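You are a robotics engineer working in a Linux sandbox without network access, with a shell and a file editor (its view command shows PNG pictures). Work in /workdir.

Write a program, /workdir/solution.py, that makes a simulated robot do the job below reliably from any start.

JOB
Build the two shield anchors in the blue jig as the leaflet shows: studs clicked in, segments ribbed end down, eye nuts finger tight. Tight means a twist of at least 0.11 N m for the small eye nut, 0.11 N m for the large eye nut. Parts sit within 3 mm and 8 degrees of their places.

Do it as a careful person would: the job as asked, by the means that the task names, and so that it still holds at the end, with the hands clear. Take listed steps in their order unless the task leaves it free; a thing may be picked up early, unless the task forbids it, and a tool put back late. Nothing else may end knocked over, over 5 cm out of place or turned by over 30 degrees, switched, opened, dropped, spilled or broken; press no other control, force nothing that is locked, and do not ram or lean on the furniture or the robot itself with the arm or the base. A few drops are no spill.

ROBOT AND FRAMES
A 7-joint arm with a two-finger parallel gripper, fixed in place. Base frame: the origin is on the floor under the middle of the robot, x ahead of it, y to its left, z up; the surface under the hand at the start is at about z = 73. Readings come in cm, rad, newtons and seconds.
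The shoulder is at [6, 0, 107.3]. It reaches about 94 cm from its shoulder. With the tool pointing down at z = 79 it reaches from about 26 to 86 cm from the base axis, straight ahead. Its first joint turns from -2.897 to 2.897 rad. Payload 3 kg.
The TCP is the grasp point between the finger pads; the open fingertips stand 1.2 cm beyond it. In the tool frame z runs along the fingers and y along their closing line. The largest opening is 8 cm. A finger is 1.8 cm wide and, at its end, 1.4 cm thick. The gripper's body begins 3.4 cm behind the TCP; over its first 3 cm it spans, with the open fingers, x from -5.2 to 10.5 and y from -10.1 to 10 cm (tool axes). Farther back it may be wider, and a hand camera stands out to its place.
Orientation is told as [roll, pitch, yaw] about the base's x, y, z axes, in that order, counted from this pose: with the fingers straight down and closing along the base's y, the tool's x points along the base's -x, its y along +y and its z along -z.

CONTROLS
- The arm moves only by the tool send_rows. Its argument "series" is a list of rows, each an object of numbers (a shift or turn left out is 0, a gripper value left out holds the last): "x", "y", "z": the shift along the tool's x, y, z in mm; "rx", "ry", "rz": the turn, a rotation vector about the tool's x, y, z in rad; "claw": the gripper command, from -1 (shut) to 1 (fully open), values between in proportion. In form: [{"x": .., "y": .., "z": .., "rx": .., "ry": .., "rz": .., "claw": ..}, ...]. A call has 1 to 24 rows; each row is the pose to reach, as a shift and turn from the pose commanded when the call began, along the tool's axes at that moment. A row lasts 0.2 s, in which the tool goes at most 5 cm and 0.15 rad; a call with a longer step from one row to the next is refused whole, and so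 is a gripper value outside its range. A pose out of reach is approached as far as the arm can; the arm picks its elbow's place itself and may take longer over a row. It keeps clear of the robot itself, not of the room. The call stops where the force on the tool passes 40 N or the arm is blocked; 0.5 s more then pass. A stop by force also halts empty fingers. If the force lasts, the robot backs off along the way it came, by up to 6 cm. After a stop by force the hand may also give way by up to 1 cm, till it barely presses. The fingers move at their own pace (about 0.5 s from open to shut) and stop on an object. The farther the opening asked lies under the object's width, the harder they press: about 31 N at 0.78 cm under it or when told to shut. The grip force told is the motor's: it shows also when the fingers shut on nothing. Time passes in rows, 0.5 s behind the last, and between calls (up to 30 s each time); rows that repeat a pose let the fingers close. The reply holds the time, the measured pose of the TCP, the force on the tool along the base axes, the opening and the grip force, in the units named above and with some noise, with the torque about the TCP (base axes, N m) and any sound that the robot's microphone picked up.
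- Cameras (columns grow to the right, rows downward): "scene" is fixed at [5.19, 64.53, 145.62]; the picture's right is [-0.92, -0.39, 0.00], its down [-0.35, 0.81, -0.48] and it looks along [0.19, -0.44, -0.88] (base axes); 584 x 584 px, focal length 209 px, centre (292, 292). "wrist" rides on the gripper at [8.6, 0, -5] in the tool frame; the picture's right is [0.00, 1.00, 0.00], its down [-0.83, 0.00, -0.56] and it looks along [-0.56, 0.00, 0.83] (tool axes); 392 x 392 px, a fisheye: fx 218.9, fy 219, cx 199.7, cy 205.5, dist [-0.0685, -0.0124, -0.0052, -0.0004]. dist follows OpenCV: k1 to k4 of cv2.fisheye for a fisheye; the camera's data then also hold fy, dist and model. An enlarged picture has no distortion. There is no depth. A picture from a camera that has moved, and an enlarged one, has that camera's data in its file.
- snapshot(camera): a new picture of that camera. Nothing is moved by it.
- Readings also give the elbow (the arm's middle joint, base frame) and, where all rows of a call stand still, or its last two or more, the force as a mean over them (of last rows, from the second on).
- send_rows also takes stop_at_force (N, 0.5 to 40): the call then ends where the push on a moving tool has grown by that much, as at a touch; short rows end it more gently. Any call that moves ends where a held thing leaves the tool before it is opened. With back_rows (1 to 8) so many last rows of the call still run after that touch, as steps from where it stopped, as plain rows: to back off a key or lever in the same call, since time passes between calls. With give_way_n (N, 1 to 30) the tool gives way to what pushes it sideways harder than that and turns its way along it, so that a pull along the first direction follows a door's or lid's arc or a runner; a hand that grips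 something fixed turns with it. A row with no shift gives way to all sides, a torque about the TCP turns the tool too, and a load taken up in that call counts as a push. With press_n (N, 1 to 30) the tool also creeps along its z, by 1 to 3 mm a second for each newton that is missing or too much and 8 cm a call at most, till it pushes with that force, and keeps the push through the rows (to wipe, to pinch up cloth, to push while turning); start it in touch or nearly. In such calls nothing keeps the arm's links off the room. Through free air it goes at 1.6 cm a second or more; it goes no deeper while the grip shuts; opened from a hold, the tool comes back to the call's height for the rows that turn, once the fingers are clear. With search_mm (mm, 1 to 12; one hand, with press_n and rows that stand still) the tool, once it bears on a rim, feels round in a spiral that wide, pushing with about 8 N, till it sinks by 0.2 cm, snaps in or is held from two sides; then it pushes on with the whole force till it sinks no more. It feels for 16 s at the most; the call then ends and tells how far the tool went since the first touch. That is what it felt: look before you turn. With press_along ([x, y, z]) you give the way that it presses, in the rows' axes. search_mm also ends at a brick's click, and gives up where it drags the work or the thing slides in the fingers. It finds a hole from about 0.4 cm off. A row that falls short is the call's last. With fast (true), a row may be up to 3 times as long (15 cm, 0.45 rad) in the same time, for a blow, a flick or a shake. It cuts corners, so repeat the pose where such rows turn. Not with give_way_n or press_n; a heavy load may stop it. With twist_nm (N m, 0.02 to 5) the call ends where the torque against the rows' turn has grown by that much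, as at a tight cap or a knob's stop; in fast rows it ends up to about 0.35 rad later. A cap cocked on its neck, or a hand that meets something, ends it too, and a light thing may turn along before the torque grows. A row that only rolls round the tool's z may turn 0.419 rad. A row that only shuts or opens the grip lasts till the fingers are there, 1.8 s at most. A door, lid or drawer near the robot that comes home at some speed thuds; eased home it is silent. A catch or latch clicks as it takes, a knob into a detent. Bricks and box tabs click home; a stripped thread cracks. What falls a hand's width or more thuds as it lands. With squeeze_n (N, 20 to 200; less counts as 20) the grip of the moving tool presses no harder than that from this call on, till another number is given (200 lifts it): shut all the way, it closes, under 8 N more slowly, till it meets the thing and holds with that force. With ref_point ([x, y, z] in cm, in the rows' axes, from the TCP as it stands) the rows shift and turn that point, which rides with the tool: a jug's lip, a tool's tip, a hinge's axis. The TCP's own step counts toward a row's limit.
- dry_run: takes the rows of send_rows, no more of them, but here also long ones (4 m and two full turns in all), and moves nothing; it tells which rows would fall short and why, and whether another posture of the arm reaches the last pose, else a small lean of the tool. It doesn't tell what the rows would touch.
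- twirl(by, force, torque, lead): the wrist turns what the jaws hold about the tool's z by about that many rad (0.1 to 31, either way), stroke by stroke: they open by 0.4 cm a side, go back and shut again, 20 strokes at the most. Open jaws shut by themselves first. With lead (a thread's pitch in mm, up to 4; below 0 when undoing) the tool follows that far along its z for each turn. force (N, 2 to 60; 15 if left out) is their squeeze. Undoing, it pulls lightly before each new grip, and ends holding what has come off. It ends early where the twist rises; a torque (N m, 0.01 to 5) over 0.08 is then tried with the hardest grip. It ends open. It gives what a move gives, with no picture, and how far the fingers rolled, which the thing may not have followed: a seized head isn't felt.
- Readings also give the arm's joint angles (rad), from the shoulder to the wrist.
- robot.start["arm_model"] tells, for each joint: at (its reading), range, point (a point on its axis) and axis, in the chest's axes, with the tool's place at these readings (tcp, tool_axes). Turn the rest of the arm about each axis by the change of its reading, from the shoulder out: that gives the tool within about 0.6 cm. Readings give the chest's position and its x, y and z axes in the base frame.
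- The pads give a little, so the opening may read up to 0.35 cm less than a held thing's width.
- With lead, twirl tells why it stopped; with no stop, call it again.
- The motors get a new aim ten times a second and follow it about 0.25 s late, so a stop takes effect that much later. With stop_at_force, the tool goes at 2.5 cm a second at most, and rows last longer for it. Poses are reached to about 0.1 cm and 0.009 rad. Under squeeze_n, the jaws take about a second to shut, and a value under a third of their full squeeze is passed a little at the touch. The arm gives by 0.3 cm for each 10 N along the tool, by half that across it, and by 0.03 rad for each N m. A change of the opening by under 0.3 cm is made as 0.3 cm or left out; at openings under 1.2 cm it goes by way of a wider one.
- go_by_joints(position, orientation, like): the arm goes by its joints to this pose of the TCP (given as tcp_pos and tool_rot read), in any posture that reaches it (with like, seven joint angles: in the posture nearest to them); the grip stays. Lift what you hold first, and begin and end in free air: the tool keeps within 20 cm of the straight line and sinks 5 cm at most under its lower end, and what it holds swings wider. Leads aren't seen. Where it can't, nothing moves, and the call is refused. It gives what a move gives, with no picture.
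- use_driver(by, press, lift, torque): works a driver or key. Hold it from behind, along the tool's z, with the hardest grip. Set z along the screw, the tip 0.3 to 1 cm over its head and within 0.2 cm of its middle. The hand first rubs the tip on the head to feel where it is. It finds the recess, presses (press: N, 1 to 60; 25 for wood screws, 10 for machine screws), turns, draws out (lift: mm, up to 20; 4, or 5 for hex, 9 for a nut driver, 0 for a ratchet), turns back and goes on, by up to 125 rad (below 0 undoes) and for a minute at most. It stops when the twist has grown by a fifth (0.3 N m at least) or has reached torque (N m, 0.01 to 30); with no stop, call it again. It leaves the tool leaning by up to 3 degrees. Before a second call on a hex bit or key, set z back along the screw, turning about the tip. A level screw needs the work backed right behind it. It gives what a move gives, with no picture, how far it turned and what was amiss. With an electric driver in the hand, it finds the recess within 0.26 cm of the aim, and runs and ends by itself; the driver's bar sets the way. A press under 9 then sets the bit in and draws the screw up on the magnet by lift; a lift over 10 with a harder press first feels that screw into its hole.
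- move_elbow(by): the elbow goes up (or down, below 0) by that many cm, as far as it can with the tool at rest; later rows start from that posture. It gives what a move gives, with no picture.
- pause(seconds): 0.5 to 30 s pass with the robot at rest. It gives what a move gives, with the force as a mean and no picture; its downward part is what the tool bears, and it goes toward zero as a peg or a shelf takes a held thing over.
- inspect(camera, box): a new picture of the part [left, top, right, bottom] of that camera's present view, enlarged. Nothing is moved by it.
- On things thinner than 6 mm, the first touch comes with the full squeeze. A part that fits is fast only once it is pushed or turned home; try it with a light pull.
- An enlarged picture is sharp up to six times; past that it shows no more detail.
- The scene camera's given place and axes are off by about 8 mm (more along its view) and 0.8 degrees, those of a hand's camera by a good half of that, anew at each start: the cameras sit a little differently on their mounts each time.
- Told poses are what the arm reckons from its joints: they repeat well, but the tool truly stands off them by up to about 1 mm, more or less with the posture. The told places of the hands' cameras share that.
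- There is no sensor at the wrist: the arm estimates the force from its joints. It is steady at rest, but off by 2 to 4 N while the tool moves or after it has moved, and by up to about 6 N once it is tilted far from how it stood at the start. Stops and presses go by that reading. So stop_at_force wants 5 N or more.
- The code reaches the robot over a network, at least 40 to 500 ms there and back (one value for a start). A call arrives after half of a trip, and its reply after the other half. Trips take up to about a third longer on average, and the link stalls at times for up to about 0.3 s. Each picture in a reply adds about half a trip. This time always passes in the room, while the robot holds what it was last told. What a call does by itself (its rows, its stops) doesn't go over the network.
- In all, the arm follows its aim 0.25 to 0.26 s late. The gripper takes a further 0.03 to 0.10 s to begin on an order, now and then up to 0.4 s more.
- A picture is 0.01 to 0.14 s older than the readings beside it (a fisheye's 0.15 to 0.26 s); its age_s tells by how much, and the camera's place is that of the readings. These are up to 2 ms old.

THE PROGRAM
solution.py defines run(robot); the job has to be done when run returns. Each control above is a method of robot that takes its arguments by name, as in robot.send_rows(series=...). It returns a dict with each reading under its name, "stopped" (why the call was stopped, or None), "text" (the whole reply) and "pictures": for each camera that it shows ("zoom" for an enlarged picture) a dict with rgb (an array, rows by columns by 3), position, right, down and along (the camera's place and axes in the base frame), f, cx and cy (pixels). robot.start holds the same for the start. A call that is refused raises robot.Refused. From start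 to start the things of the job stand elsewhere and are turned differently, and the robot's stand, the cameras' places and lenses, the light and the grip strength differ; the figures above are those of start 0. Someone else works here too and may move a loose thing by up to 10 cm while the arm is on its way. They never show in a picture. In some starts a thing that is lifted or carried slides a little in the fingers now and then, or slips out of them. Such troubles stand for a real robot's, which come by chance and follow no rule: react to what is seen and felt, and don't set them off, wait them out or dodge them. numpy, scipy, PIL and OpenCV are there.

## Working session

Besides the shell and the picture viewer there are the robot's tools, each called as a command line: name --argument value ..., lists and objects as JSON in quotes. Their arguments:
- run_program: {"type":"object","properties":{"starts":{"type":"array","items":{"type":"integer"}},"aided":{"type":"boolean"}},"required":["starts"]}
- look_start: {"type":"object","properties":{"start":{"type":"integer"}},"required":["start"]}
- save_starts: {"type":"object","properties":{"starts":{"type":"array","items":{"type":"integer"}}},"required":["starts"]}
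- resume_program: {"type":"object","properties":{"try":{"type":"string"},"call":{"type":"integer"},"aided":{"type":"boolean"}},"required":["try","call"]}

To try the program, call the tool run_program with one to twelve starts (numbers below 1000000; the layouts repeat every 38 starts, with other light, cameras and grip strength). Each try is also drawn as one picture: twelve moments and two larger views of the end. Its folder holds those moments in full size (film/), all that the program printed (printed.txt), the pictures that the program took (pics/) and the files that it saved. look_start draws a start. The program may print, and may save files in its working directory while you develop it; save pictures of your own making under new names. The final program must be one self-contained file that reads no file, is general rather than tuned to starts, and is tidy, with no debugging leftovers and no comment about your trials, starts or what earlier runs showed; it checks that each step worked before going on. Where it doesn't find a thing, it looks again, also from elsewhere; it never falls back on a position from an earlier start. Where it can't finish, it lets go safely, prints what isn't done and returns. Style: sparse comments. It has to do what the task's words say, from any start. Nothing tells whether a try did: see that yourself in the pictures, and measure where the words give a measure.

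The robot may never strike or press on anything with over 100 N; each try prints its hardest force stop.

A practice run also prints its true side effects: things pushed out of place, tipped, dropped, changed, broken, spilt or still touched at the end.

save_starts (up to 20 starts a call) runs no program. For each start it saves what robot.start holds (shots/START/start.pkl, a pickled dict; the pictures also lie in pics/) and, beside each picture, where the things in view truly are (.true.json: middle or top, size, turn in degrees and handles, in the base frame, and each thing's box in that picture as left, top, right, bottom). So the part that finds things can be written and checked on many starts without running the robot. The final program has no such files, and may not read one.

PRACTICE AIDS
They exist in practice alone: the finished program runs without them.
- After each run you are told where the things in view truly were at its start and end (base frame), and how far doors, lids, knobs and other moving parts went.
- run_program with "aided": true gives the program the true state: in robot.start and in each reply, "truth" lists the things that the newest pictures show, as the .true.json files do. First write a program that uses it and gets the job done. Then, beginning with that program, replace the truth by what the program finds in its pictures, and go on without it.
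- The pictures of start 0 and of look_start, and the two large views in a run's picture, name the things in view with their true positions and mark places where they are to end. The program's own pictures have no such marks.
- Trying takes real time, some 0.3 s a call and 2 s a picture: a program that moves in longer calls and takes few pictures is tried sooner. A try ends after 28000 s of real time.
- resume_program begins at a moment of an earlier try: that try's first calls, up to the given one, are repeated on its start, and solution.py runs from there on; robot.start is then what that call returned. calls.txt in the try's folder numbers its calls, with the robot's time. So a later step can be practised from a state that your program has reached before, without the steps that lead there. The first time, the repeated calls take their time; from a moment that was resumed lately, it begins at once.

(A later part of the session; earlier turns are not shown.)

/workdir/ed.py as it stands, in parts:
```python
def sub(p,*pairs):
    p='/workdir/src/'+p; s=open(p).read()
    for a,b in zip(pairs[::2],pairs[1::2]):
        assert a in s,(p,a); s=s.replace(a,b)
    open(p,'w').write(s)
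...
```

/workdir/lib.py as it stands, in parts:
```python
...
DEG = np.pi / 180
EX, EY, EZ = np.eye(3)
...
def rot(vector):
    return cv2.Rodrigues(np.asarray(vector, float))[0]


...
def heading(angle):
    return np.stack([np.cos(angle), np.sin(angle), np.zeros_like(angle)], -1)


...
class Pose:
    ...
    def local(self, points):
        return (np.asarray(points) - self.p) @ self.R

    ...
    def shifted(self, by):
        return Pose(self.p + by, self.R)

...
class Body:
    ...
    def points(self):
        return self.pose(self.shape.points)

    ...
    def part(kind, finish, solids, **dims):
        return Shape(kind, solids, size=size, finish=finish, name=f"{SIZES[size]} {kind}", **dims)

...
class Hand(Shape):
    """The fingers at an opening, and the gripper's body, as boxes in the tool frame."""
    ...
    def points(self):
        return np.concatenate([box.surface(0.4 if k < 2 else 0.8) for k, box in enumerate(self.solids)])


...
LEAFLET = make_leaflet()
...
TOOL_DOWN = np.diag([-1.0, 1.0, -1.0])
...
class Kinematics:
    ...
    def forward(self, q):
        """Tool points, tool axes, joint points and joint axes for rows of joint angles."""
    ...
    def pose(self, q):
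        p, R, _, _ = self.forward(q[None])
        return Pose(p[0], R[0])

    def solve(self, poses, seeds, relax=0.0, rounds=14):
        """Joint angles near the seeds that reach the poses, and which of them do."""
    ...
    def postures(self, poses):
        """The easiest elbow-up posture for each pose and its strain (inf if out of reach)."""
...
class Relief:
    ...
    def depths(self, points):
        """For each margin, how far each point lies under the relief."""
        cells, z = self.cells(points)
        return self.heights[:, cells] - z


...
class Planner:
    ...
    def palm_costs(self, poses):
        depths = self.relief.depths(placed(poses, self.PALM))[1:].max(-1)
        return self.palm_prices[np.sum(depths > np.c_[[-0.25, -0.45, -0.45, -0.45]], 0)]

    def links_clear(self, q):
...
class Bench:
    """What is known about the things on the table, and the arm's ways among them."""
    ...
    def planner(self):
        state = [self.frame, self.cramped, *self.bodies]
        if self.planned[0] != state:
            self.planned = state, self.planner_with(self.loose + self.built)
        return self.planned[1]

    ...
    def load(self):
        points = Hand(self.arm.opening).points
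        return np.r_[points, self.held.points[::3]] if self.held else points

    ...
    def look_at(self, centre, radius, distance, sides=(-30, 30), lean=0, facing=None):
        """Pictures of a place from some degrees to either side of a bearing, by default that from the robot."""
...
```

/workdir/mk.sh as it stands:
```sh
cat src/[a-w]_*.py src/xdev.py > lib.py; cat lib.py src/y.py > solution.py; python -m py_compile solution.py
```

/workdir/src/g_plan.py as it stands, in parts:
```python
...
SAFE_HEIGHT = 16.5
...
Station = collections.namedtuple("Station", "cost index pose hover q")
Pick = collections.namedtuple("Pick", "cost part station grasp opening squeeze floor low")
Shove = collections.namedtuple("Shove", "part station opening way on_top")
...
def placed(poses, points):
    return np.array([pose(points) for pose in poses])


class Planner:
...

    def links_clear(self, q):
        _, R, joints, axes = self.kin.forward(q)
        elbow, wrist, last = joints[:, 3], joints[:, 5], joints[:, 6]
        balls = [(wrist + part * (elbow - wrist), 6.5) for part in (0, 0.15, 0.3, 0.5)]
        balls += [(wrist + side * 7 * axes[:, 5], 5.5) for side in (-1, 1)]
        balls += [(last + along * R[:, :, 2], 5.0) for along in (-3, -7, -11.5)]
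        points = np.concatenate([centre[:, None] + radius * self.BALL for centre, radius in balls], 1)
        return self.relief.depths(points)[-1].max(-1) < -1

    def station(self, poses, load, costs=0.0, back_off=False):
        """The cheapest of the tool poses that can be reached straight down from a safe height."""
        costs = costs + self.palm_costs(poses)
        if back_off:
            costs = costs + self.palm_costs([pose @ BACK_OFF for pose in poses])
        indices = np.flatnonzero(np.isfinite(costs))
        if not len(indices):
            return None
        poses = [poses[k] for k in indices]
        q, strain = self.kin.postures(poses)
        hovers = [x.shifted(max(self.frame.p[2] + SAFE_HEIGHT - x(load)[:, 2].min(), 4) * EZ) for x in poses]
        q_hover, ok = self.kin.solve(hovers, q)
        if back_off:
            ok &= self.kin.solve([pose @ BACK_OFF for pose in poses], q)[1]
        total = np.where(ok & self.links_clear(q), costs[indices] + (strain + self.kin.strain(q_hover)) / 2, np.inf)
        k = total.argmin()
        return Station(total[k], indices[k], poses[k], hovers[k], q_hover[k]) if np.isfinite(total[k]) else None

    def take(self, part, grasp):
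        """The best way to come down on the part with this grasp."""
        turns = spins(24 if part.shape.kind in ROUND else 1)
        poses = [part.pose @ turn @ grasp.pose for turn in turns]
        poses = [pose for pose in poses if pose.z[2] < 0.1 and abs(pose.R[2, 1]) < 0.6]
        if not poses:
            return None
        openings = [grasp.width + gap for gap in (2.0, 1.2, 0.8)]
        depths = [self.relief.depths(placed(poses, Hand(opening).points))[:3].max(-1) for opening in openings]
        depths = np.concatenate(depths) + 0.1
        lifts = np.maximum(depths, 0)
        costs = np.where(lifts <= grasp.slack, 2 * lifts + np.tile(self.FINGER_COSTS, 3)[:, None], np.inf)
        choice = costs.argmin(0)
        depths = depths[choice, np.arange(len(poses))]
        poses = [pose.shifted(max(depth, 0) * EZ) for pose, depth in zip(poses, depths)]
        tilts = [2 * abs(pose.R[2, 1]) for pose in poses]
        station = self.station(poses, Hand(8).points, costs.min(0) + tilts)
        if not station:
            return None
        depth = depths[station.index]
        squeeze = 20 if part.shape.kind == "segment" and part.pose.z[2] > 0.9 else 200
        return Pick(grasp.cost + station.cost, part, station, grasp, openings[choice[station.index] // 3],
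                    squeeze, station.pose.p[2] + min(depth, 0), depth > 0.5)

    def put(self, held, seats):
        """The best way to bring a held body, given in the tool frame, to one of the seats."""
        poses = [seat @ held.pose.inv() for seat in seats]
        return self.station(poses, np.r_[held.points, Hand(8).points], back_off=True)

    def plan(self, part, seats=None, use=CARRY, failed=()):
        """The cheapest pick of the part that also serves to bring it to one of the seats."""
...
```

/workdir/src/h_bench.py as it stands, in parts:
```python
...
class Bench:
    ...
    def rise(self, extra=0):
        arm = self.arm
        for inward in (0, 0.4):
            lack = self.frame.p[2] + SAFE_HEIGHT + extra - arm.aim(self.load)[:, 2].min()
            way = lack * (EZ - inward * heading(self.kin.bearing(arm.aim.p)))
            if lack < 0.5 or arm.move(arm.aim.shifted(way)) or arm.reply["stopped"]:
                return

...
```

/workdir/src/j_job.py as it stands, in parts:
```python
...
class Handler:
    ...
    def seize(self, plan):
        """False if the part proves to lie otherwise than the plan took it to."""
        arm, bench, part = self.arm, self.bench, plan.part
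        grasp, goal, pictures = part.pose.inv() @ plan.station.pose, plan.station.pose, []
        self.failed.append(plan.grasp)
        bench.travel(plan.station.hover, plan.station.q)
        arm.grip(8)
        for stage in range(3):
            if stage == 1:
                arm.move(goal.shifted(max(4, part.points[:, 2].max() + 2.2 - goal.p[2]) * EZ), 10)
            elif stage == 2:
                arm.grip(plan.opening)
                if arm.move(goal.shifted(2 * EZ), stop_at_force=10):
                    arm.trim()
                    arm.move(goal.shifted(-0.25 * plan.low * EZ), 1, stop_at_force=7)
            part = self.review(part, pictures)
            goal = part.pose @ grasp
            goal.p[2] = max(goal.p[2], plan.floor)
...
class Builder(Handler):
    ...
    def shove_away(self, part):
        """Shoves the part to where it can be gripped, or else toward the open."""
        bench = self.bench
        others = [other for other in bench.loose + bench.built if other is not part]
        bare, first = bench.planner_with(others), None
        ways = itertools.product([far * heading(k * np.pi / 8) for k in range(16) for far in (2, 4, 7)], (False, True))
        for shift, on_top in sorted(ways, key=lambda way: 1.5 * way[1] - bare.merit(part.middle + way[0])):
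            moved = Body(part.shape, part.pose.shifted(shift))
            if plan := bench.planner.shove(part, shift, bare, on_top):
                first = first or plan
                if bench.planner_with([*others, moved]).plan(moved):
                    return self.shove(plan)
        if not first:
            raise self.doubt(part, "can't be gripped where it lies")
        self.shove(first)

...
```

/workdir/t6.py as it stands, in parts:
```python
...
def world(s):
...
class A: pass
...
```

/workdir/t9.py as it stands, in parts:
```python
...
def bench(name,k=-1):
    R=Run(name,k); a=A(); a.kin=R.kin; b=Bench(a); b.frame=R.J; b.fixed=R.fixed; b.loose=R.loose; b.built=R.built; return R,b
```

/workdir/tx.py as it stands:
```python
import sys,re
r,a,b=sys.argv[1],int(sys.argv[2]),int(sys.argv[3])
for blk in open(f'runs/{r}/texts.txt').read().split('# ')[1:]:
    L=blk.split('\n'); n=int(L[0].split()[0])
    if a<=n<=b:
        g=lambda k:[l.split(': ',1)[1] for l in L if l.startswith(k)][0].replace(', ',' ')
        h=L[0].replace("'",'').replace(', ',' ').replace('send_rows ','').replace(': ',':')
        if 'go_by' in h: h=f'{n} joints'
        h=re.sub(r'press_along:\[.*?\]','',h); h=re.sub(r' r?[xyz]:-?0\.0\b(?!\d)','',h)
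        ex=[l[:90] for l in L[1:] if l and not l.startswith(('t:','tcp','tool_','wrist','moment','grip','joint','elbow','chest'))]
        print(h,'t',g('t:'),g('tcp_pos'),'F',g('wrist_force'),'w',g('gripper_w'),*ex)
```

```bash
cd /workdir && ./mk.sh && export OMP_NUM_THREADS=1 && cat > tmp/q.py <<'E'
from t9 import *
R,b=bench('040_start7')
F=b.frame
def P(p,e): return Pose(p,Rotation.from_euler('xyz',e).as_matrix()@TOOL_DOWN)
for p,q in ((P([22.914293541909387, 65.72549627696569, 93.29391105157877],[0,0,.7397]),[1.3319465234629069, 0.5388642735003213, -0.015366600699289783, 1.6685012451861323, 0.00995761650793729, 0.9341957,.6]),(P([20.1, 63.38, 93.67],[-0.002, 0.009, 0.783]),[1.34, 0.452, 0.012, 1.796, -0.003, 0.901, 0.571]),(P([21.45, 64.63, 96.26],[0.0, 0.014, 0.761]),[1.319, 0.464, 0.017, 1.705, 0.0, 0.984, 0.574])):
    print('tcp local',F.local(p.p),'palm',b.planner.palm_costs([p]),b.planner.links_clear(np.array([q])))
    print(' fingers',F.local(p(Hand(8).points)).min(0), 'palm',F.local(p(Planner.PALM)).min(0))
    print(' finger depth',b.planner.relief.depths(p(Hand(8).points)).max(-1))
E
PYTHONPATH=. python tmp/q.py
```

```text
Traceback (most recent call last):
  File "/workdir/tmp/q.py", line 1, in <module>
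    from t9 import *
  File "/workdir/t9.py", line 1, in <module>
    from t6 import *
  File "/workdir/t6.py", line 1, in <module>
    from off import *
  File "/workdir/off.py", line 1, in <module>
    from lib import *
  File "/workdir/lib.py", line 8, in <module>
    import cv2
ModuleNotFoundError: No module named 'cv2'
```

```bash
cd /workdir && export OMP_NUM_THREADS=1 && python tmp/q.py
```

```text
tcp local [-41.798   3.599  20.275] palm [0.4] [ True]
 fingers [-48.492   2.24   19.069] palm [-52.234  -7.195  23.661]
 finger depth [3.331 3.331 3.332 3.333 3.335]
tcp local [-42.128  -0.051  20.641] palm [0.] [ True]
 fingers [-48.79   -1.105  19.419] palm [-52.469 -10.728  23.998]
 finger depth [2.979 2.98  2.98  2.981 2.983]
tcp local [-42.061   1.78   23.236] palm [0.] [ True]
 fingers [-48.736   0.587  22.022] palm [-52.436  -8.911  26.604]
 finger depth [0.378 0.378 0.379 0.38  0.382]
```

```bash
cd /workdir && cat ed.py && cat > tmp/e.py <<'E'
from ed import *
sub('g_plan.py','''    def station(self, poses''','''    def climb(self, points):
        """How far the points have to rise to be at a safe height."""
        return max(self.frame.p[2] + SAFE_HEIGHT - points[:, 2].min(), self.relief.depths(points)[3].max() + 2)

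    def station(self, poses''')
sub('g_plan.py','''max(self.frame.p[2] + SAFE_HEIGHT - x(load)[:, 2].min(), 4) * EZ)''','''max(self.climb(x(np.r_[load, self.FINGERS])), 4) * EZ)''')
sub('g_plan.py','''    BALL = ''','''    FINGERS = Hand(8).points
    BALL = ''')
sub('g_plan.py','''self.station(poses, Hand(8).points, costs''','''self.station(poses, Hand(0).points, costs''')
sub('g_plan.py','''np.r_[held.points, Hand(8).points], back_off''','''held.points, back_off''')
sub('h_bench.py','''self.frame.p[2] + SAFE_HEIGHT + extra - arm.aim(self.load)[:, 2].min()''','''extra + self.planner.climb(arm.aim(np.r_[self.load, Planner.FINGERS]))''')
sub('h_bench.py','''        q, strain = self.kin.postures(poses)
        costs = strain + 0.25 * np.arange(len(poses)) + self.planner.palm_costs(poses)
        k = np.where(self.planner.links_clear(q), costs, np.inf).argmin()
''','''        q, strain = self.kin.postures(poses)
        costs = strain + 0.25 * np.arange(len(poses)) + self.planner.palm_costs(poses)
        costs[~(self.planner.links_clear(q) & self.planner.fingers_clear(poses))] = np.inf
        k = costs.argmin()
''')
sub('g_plan.py','''    def links_clear(self''','''    def fingers_clear(self, poses):
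        return self.relief.depths(placed(poses, self.FINGERS))[-1].max(-1) < -1

    def links_clear(self''')
sub('j_job.py','''        ways = itertools.product([far * heading(k * np.pi / 8) for k in range(16) for far in (2, 4, 7)], (False, True))
''','''        shifts = [far * heading(k * np.pi / 8) for k in range(16) for far in (2, 4, 7)]
        ways = itertools.product(shifts, {False, part.shape.kind not in ("band", "eye nut")})
''')
E
python tmp/e.py && ./mk.sh && cat t6.py t19.py t17.py mc.sh; wc tmp/fails.txt; nproc
```

```text
def sub(p,*pairs):
    p='/workdir/src/'+p; s=open(p).read()
    for a,b in zip(pairs[::2],pairs[1::2]):
        assert a in s,(p,a); s=s.replace(a,b)
    open(p,'w').write(s)
def block(p,start,end,new):
    p='/workdir/src/'+p; s=open(p).read(); a=s.index(start); b=s.index(end,a+len(start)) if end else len(s)
    open(p,'w').write(s[:a]+new+s[b:])
from off import *
from survey import things
JJ=pickle.load(open('tmp/JJ.pkl','rb'))
def world(s):
    J=Pose(*JJ[s]); T=truth_bodies(things(s)); kin=Kinematics(pickle.load(open(f'shots/{s}/start.pkl','rb')))
    fixed=[Body(JIG,J),Body(CHEST,J@Pose((-46.6,1,21.9))),Body(LEAFLET,J@Pose((0,21,.7),rot(60*DEG*EX)))]
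    for z in (0,1):
        g={k:[t for t in T if t.shape is PARTS[z][k]] for k in('stud','washer')}
        if g['stud'] and g['washer']:
            a,b=g['stud'][0].pose.p,g['washer'][0].pose.p; yaw=np.arctan2(*(a-b)[1::-1])-np.arctan2(8,.5); R=rot(yaw*EZ)
            fixed.insert(1+z,Body(BOARDS[z],Pose([*(b-R@[7,0,0])[:2],73],R)))
    return J,T,kin,fixed
class A: pass
class Dry(Builder):
    out=[]
    def pick(s,plan):
        b=s.bench; s.plan=plan; s.failed.append(plan.grasp); b.loose.remove(plan.part); b.held=centred(Body(plan.part.shape,plan.station.pose.inv()@plan.part.pose),plan.grasp.pose.p); return True
    seize=pick
    def drag(s,by):
        s.out.append('DRAG:'+s.tag()+str(by.round())); s.t=s.plan.part.pose.shifted(by); s.bench.loose.append(s.let_go())
    def shove(s,pl):
        part,st,op,shift,tp=pl; shift=shift-unit(shift); b=s.bench; s.out.append(f'SHOVE{op}'+'t'*tp+str((b.frame.R.T@shift).round()[:2])); b.loose.remove(part); g=np.random.default_rng(len(s.out))
        for k in range(200):
            q=part.turned(g.normal(0,.35)*EZ); q=Body(q.shape,q.pose.shifted(shift*g.uniform(.7,1)+g.normal(0,.5+k/100,3)*[1,1,0])); P=q.points
            q=Body(q.shape,q.pose.shifted(-np.min(P[:,2]-ground(b.fixed,P)[:,2])*EZ))
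            if min(o.distance(q.points+.15*EZ).min() for o in b.bodies)>0 and np.ptp(ground(b.fixed,q.points)[:,2])<.1+k/100: break
        b.loose.append(q); raise Lost('shoved',q.middle)
    def carry(s,targets):
        st=s.bench.planner.put(s.bench.held,targets)
        if not st: raise Stuck('noput')
        s.t=targets[st.index]; return s.t
    def tag(s):
        p=s.plan.part; return f"{'sL'[p.shape.size]}{p.shape.kind[:3]}{s.plan.cost:.1f}"
    def set_down(s,targets):
        s.parked.append(s.carry(targets).p); s.out.append('RE:'+s.tag()+str(s.bench.frame.local(s.t.p).round(1)).replace(' ',',').replace(',,',',')); s.bench.loose.append(s.let_go())
    def insert(s,*a):
        if s.plan.cost>3.5: s.out.append(s.tag())
        return True
    def lodged(s,*a): return False
    def let_go(s): p=Body(s.bench.held.shape,s.t); s.bench.held=None; return p
    def confirm(s,p): s.bench.built.append(Body(p.shape,min(s.free_seats(p.shape),key=lambda x:norm(rotvec(x.R@p.pose.R.T))))); return True
    def tighten(s,n): pass
    def inspect(s,*a): pass
if __name__=='__main__':
  for s in map(int,sys.argv[1:]):
    J,T,kin,fixed=world(s); t=time.time(); a=A(); a.kin=kin; b=Bench(a); b.frame=J; b.fixed=fixed; b.loose=T; B=Dry(b); B.out=[]
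    B.scout.find_furniture=B.scout.find_jig=B.scout.complete=lambda:0; B.recover=lambda e:(_ for _ in ()).throw(Stuck(e.args[0]))
    for S in b.missing().elements(): b.loose.append(Body(S,lay_downs(S)[0][0].shifted(next(b.planner.free_spots(1)))))
    try: B.build()
    except Stuck as e: B.out.append(f"!!{e} {[(J.local(x.middle).round()[:2].tolist(),round(kin.radius(x.middle))) for x in b.loose if x.shape.name in str(e)]} sh{J.local(kin.shoulder).round()[:2]}")
    print(s,round(time.time()-t),' '.join(B.out),flush=True)
from t9 import *
for name in sys.argv[1:]:
    R,b=bench(name,0); B=Dry(b); B.out=[]; t=time.time()
    B.scout.find_furniture=B.scout.find_jig=B.scout.complete=lambda:0; B.recover=lambda e:e.args[0]=='shoved' or (_ for _ in ()).throw(Stuck(e.args[0]))
    try: B.build()
    except Stuck as e: B.out.append(f"!!{e}")
    print(name,round(time.time()-t),' '.join(B.out),flush=True)
from t9 import *
ORDER=[(k,z) for k in PARTS[0] for z in (0,1) for _ in range(3 if k=='segment' else 1)]
def case(seed):
    g=np.random.default_rng(seed)
    while True:
        s=int(g.integers(38))
        if s in (16,18,20,25): continue
        J,T,kin,fixed=world(s)
        if len(fixed)==5 and len(T)==16: break
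    fixed[-1]=Body(LEAFLET,J@Pose((g.uniform(-8,8),g.uniform(19,24),.7),rot(g.uniform(-9,9)*DEG*EZ)@rot(60*DEG*EX)))
    a=A(); a.kin=kin; b=Bench(a); b.frame=J; b.fixed=fixed; b.loose=T; B=Dry(b); B.out=[]
    n=int(g.integers(16))
    for i,(k,z) in enumerate(ORDER[:n+1]):
        S=PARTS[z][k]; c=[p for p in b.loose if p.shape is S]; p=c[g.integers(len(c))]; b.loose.remove(p)
        if i<n: b.built.append(Body(S,B.free_seats(S)[g.integers(len(B.free_seats(S)))]))
    while True:
        u=min(1,g.uniform(.1,1.5)); at=p.middle+u*(seats(J,S)[0].p-p.middle)+g.normal(0,7,3); l=J.local(at)
        if not(-42<l[0]<55 and -23<l[1] and fixed[-1].pose.local(at*[1,1,0]+73*EZ)[2]>0): continue
        tilt,roll={'stud':[(92.5,0)],'segment':[(90,90),(88,-90)],'band':[(0,0)],'washer':[(0,0)],'ferrule':[(0,0),(180,0)],'eye nut':[(106,0)]}[k][-int(g.integers(2))]
        q=Body(S,resting(S,rot(g.uniform(0,7)*EZ)@rot(tilt*DEG*EX)@rot(roll*DEG*EZ)).shifted(ground(fixed,at[None])[0]))
        if min(o.distance(q.points+.15*EZ).min() for o in b.bodies)>0: break
    b.loose.append(q); return s,b,B,q
def attempt(b,B,q):
    B.scout.complete=lambda:0; B.recover=lambda e:e.args[0]=='shoved' or (_ for _ in ()).throw(Stuck(e.args[0]))
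    try:
        for _ in range(len([p for p in b.loose if p.shape is q.shape])): B.mount(q.shape)
    except Stuck as e: return False
    return True
if __name__=='__main__':
    seeds=range(int(sys.argv[2]),int(sys.argv[3])) if sys.argv[1]=='r' else map(int,sys.argv[1:]); ims=[]
    for seed in seeds:
        s,b,B,q=case(seed); t=time.time(); im=top(b,q,seed); ok=attempt(b,B,q)
        if not ok: b.loose.append(q); ims.append(im)
        print(seed,'ok' if ok else 'FAIL',s,q.shape.name,b.frame.local(q.middle).round(),round(time.time()-t),' '.join(B.out)[:150], '' if ok else why(b,q),flush=True)
    if ims and sys.argv[1]!='r': show(ims,5)
export OMP_NUM_THREADS=1 OPENBLAS_NUM_THREADS=1; F=($@); n=$((${#F[@]}/2))
(timeout 570 python t17.py ${F[@]:0:$n} > tmp/f0.txt &  timeout 570 python t17.py ${F[@]:$n} > tmp/f1.txt; wait); cat tmp/f0.txt tmp/f1.txt | sed 's/RE:[^ ]*/RE/g; s/{.*//' > tmp/f.txt; wc -l tmp/f.txt
  1  48 172 tmp/fails.txt
2
```

```bash
cd /workdir && cat > tmp/e.py <<'E'
from ed import *
sub('g_plan.py','''squeeze floor low")''','''squeeze vantage floor low")''',
'''        return Pick(grasp.cost''','''        vantage = max(4, part.points[:, 2].max() + 2.2 - station.pose.p[2],
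                      self.relief.depths(station.pose(self.FINGERS))[1].max() + 0.5)
        return Pick(grasp.cost''',
'''squeeze, station.pose.p[2] + min''','''squeeze, vantage, station.pose.p[2] + min''')
sub('j_job.py','''goal.shifted(max(4, part.points[:, 2].max() + 2.2 - goal.p[2]) * EZ), 10)''','''goal.shifted(plan.vantage * EZ), 10)''')
E
python tmp/e.py && ./mk.sh && export OMP_NUM_THREADS=1 && bash mc.sh $(cat tmp/fails.txt); cat tmp/f.txt | cut -c1-130
```

```text
48 tmp/f.txt
2 ok 31 small segment [-28.  13.   1.] 7 SHOVE8[-0. -4.] RE 
11 ok 5 small segment [-1.  2.  2.] 8 SHOVE0t[0. 7.] SHOVE8[-3.  3.] RE RE 
16 ok 21 small stud [-12.   5.   1.] 3 SHOVE8[-4.  0.] sstu8.0 
19 ok 22 large segment [  6. -11.   1.] 2 RE 
23 ok 1 large ferrule [-2.  3.  2.] 4 SHOVE0t[0. 7.] 
25 ok 19 small segment [-0.  3.  2.] 5 SHOVE8[3. 6.] RE RE 
26 ok 32 large segment [ 8. -4.  2.] 5 SHOVE0t[-0. -7.] RE RE 
36 ok 14 small segment [-23. -10.   1.] 2 RE 
43 ok 19 small ferrule [-4. -3.  2.] 3 SHOVE8[-3. -6.] RE 
44 ok 4 small band [-2. -3.  2.] 11 SHOVE8[-1. -2.] 
47 ok 3 large ferrule [ 1. -1.  2.] 5 SHOVE8t[-0. -7.] 
49 ok 1 large segment [15. 16.  1.] 3 SHOVE0[ 3. -6.] 
61 ok 14 small segment [-0. -2.  2.] 9 SHOVE8[0. 7.] SHOVE0t[5. 5.] RE RE 
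69 ok 2 large band [1. 1. 2.] 31 SHOVE8[0. 2.] SHOVE8[-1. -1.] SHOVE8[-2.  4.] SHOVE8[-1.  2.] 
70 ok 24 large segment [ 7. 13.  1.] 4 RE RE RE 
74 ok 7 small eye nut [0. 3. 3.] 6 SHOVE8[0. 7.] RE 
75 ok 8 large ferrule [-4. -7.  1.] 3 RE RE 
78 ok 27 large segment [9. 7. 1.] 2 RE 
89 ok 32 large band [-3. -3.  2.] 63 SHOVE8[ 2. -0.] SHOVE8[-1. -2.] SHOVE8[-1. -2.] SHOVE8[-0. -2.] SHOVE8[0. 4.] SHOVE8[0. 2.] S
106 ok 37 small segment [-28.   9.   1.] 9 SHOVE0t[-2.  4.] RE RE 
107 ok 4 small ferrule [-2. 10.  1.] 6 RE RE RE RE RE 
108 ok 0 large washer [25. 16.  0.] 7 SHOVE8t[-5. -5.] 
121 ok 10 small ferrule [-10.  -7.   1.] 4 RE RE RE 
127 ok 19 small stud [-10.  15.   1.] 3 SHOVE0[-0. -4.] sstu7.9 
136 ok 37 small segment [ 0. -1.  2.] 30 sseg4.0 SHOVE8[-0. -4.] SHOVE0t[-3. -6.] RE RE 
181 ok 26 small washer [-2.  2.  1.] 4 SHOVE0t[3. 6.] 
184 ok 13 small stud [-8. 13.  1.] 1 RE 
187 ok 21 small segment [-1. -2.  2.] 3 SHOVE8[ 3. -6.] RE 
188 ok 3 small ferrule [-0. -1.  2.] 4 SHOVE0t[-0. -7.] 
202 ok 7 large segment [12.  6.  1.] 2 RE 
207 ok 4 small segment [-36.   9.   1.] 2 RE RE 
209 ok 26 small segment [ 1. -1.  2.] 6 SHOVE0t[-0. -7.] SHOVE0[-2.  0.] RE RE 
213 ok 6 small ferrule [ 3. 13.  1.] 2 RE RE 
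215 ok 32 small eye nut [-1.  1.  3.] 7 SHOVE8[0. 4.] RE 
221 ok 13 large segment [-0. -1.  2.] 7 SHOVE8[0. 7.] RE RE 
226 ok 31 large ferrule [ 9. 14.  1.] 6 RE RE RE RE RE 
233 ok 3 large stud [19.  6.  1.] 3 SHOVE0[-6.  3.] RE 
237 ok 7 large stud [38. 16.  1.] 9 SHOVE8[-1. -1.] RE 
239 ok 31 small stud [-6.  7.  1.] 5 SHOVE0t[5. 5.] RE 
241 ok 17 small segment [1. 7. 1.] 10 RE SHOVE8t[2. 1.] SHOVE8t[6. 3.] RE RE 
246 ok 27 small segment [  0. -10.   1.] 2 RE 
250 ok 15 small segment [ 1. -4.  2.] 9 SHOVE0t[-3. -6.] RE RE RE 
253 ok 22 small segment [-3. -2.  2.] 4 SHOVE8t[-0. -7.] RE 
263 ok 31 large segment [-0. -4.  2.] 4 SHOVE0t[-0. -7.] RE 
272 ok 3 large segment [-2. -3.  2.] 3 SHOVE0t[ 3. -6.] RE 
283 ok 5 large ferrule [ 0. -2.  2.] 6 SHOVE8t[ 3. -6.] RE RE 
288 ok 8 large ferrule [5. 8. 1.] 1 RE 
295 ok 6 small segment [-3. -1.  2.] 21 SHOVE8[ 1. -2.] RE RE RE 
```

```bash
cd /workdir && export OMP_NUM_THREADS=1 && cat > t20.py <<'E'
from t9 import *
class Fake(Arm):
    def __init__(s,start,b):
        r=A(); r.start=start; r.Refused=KeyError; super().__init__(r); s.worst=[]; s.reply={'stopped':None}
    def check(s,q):
        P=s.b.planner; poses=[Pose(p,R) for p,R in zip(*s.kin.forward(q)[:2])]
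        d=P.relief.depths(placed(poses,np.r_[P.PALM,P.FINGERS])).max((1,2)); s.worst.append((int((d>-.5).sum()),int(not P.links_clear(q).all()),s.b.frame.local(poses[0].p).round(),s.b.frame.local(poses[-1].p).round()))
    def swing(s,goal,q):
        s.check(np.linspace(s.q,q,40)); s.q=q; s.aim=s.tool=goal; return True
    def move(s,goal,*a,**k):
        q,ok=s.kin.solve([goal],[s.q]); s.swing(s.kin.pose(q[0]),q[0]); return ok[0]
    def look(s,*a): return 1
for s in map(int,sys.argv[1:]):
    J,T,kin,fixed=world(s); g=np.random.default_rng(s); a=Fake(pickle.load(open(f'shots/{s}/start.pkl','rb')),None); b=a.b=Bench(a); b.frame=J; b.fixed=fixed; b.loose=T
    fixed[-1]=Body(LEAFLET,J@Pose((g.uniform(-8,8),g.uniform(19,24),.7),rot(g.uniform(-9,9)*DEG*EZ)@rot(60*DEG*EX)))
    none=[]
    for k in range(50):
        at=[(g.uniform(-44,-25),g.uniform(-25,36),2),(g.uniform(-44,58),g.uniform(5,36),2),(g.uniform(-44,58),g.uniform(-25,36),2)][g.integers(3)]
        n=b.look_at(J(at),8,[28,28,44][g.integers(3)],[(-30,30),(-65,5),(-5,65)][g.integers(3)])
        if not n: none.append(np.round(at[:2]).tolist())
    print(s,'bad',[w for w in a.worst if w[0]>2 or w[1]],'none',none,flush=True)
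E
(timeout 560 python t20.py $(seq 0 18) > tmp/f0.txt & timeout 560 python t20.py $(seq 19 37) > tmp/f1.txt; wait); cat tmp/f0.txt tmp/f1.txt | sed 's/array//g; s/  */ /g' | cut -c1-300
```

```text
0 bad [] none [[53.0, 20.0], [51.0, 34.0], [50.0, 13.0], [28.0, 34.0], [56.0, 29.0], [56.0, 31.0]]
1 bad [] none []
2 bad [] none [[47.0, 22.0], [38.0, 31.0], [54.0, 18.0], [54.0, 36.0], [46.0, 31.0]]
3 bad [] none [[33.0, 29.0], [57.0, 12.0]]
4 bad [] none [[35.0, 36.0], [48.0, 33.0]]
5 bad [] none [[55.0, 33.0]]
6 bad [] none []
7 bad [] none []
8 bad [] none [[-43.0, 28.0]]
9 bad [] none [[-42.0, 33.0]]
10 bad [] none [[41.0, 29.0], [41.0, 31.0]]
11 bad [] none []
12 bad [] none [[-37.0, 29.0]]
13 bad [] none []
14 bad [] none []
15 bad [] none [[-35.0, 34.0]]
16 bad [] none [[48.0, 34.0], [-43.0, 35.0]]
17 bad [] none []
18 bad [] none [[-40.0, 35.0]]
19 bad [] none [[56.0, 36.0]]
20 bad [] none [[-35.0, 33.0], [-32.0, 29.0]]
21 bad [] none [[-31.0, 36.0], [-43.0, 27.0], [-39.0, 31.0]]
22 bad [] none []
23 bad [] none [[55.0, 29.0]]
24 bad [] none [[50.0, 31.0]]
25 bad [] none [[21.0, 33.0], [53.0, 24.0], [56.0, 23.0]]
26 bad [] none [[54.0, 34.0]]
27 bad [] none [[-40.0, 36.0]]
28 bad [] none []
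29 bad [] none [[51.0, 36.0]]
30 bad [] none [[57.0, 31.0]]
31 bad [] none [[-41.0, 29.0], [-36.0, 30.0], [-42.0, 27.0]]
32 bad [] none []
33 bad [] none [[51.0, 27.0]]
34 bad [] none [[58.0, 31.0]]
35 bad [] none []
36 bad [] none [[-36.0, 34.0]]
37 bad [] none []
```

```bash
cd /workdir && n=$(grep -n "passed its limit" runs/040_start22/texts.txt | head -1 | cut -d: -f1); k=$(head -$n runs/040_start22/texts.txt | grep '^# ' | tail -1 | cut -d' ' -f2); python tx.py 040_start22 $((k-6)) $((k+3)) | cut -c1-260; cat runs/040_start22/printed.txt | head -20; cat odd.sh sumlog.py
```

```text
277 {rows:1 last:{x:0.0 claw:1.0}}  t 370.2 [40.05 18.05 90.68] F [0.1 0.1 -1.2] w 7.99 mean force: [0.14, -0.04, -1.23]
279 {rows:1 last:{x:0.0 claw:-1.0}}  t 371.6 [40.05 18.06 90.68] F [-0.7 -0.4 -1.7] w 0.0 mean force: [-0.41, -0.3, -1.55]
280 {rows:7 last:{x:0.0 z:124.593}}  t 373.5 [40.06 18.07 78.21] F [-0.3 0.2 -0.4] w 0.0
281 {stop_at_force:7 rows:19 last:{x:0.0 z:38.0}}  t 377.9 [40.01 18.04 74.37] F [-0.1 -1.3 -0.2] w 0.0
282 {rows:1 last:{x:0.0 z:1.5}}  t 378.6 [40.02 18.03 74.26] F [-0.1 -1.9 0.2] w 0.0
283 {stop_at_force:12 rows:13 last:{x:-43.301 y:-25.0}}  t 380.3 [41.11 19.11 74.24] F [-0.8 -0.5 0.2] w 0.0 stops so far: 1, the hardest at 44 N stopped in row 6: the force on the tool passed its limit at 44 N (the readings are from af
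284 {rows:2 last:{x:0.018 z:-6.0}}  t 381.2 [41.11 19.09 74.84] F [0.0 -0.6 -0.2] w 0.0 stops so far: 1, the hardest at 44 N
285 {rows:6 last:{x:0.474 z:-158.101}}  t 383.0 [41.19 19.1 90.66] F [-1.7 -0.5 -0.3] w 0.0 stops so far: 1, the hardest at 44 N
286 {rows:1 last:{x:0.0 claw:1.0}}  t 384.1 [41.19 19.1 90.66] F [-1.7 -0.8 0.1] w 7.97 mean force: [-1.73, -0.72, 0.05] stops so far: 1, the hardest at 44 N
large segment up -1.0 open 0 moved 1.2 of 5.0 [-1.2  0.3 -0.2] 210
large eye nut up -0.1 open 0 moved 0.8 of 5.0 [ 0.  -0.9 -0.3] 267
large band up -0.0 open 0 moved -4.5 of 5.0 [-6.3 -0.1  0.1] 287
small band up 0.0 open 0 moved 1.1 of 5.0 [ 1.  -0.4  0.1] 307
small eye nut up -0.0 open 0 moved -0.0 of 5.0 [-0.2 -0.1  0.1] 327
small ferrule up -0.0 open 0 moved 4.1 of 5.0 [4.1 0.  0.1] 347
large ferrule up -0.0 open 0 moved 4.5 of 5.0 [-3.1 -3.2  0.1] 367
small stud up 0.0 open 0 moved 2.9 of 5.0 [ 2.7 -1.2  0. ] 467
small washer up 0.0 open 0 moved 4.3 of 5.0 [-3.   3.1  0. ] 570
small segment up -1.0 open 0 moved 4.8 of 5.0 [ 4.8 -0.1  0. ] 665
python sumlog.py "$@" | cut -c1-${W:-330} | grep -v -E "^[0-9]* [sl]... c[0-9.]* l[0-9]* r[0-9]* r[0-9]* r[0-9]* h[0-9]* (SETDOWN )?h[0-9]* h[0-9]* [-LPhST0-9. ]*(CT[0-9]*[ ts0-9.]*)?$" | grep -v "^ <missing \[\] \[\]>$"
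import sys,re,glob
for r in sys.argv[1:]:
    print('==',r); out=''
    for l in open(f'runs/{r}/log.txt'):
        n,l=l.rstrip().split('] ',1); l=l.strip(); w=l.split()
        if w[0]=='pick': m=re.match(r'pick (\w)\w+ (\w{3}).*?\[(.*?)\] cost (\S+) open (\S+) low (\d) lean (\d+)',l); out+=f"\n{n[1:]} {m[1]}{m[2]} c{m[4]} l{m[7]}"
        elif w[0]=='review': out+=' r'+w[1].lstrip('0.')
        elif w[0]=='held': out+=' h'+w[2][2:]+('!' if re.search(r'\] \[.*?(\d\d|[4-9])\..*?\]',l.split('err')[0]) else '')
        elif w[0] in('lower','press'): out+=f' {w[0][0].upper()}{w[1]}'
        elif w[0]=='confirm': out+=f' C{w[1][0]}{w[2][2:]}'
        elif w[0]=='roll': out+=f' t{w[1]}'+('s' if 'stopped' in l else '')
        elif w[0]=='sunk': out+=f' S{w[1][0]}{w[2]}'
        elif w[0] in('nut','fixed','gauge'): pass
        elif w[0]=='collect:': out+=' <'+l[9:].split(' cpu')[0]+l.split('wrong')[1][:150]+'>'
        else: out+=' '+l[:80]
    print(out)
```

```bash
cd /workdir && ./mk.sh && cp -r src tmp/src_041 && tail -5 solution.py
```

```text
_run=run
def run(robot):
    import resource
    t0=time.time(); robot=Dev(robot); DEBUG['T']=truth_bodies(robot.start.get('truth') or []); _run(robot)
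    print('real',round(time.time()-t0),'cpu',round(time.process_time()),'MB',resource.getrusage(0).ru_maxrss//1024)
```

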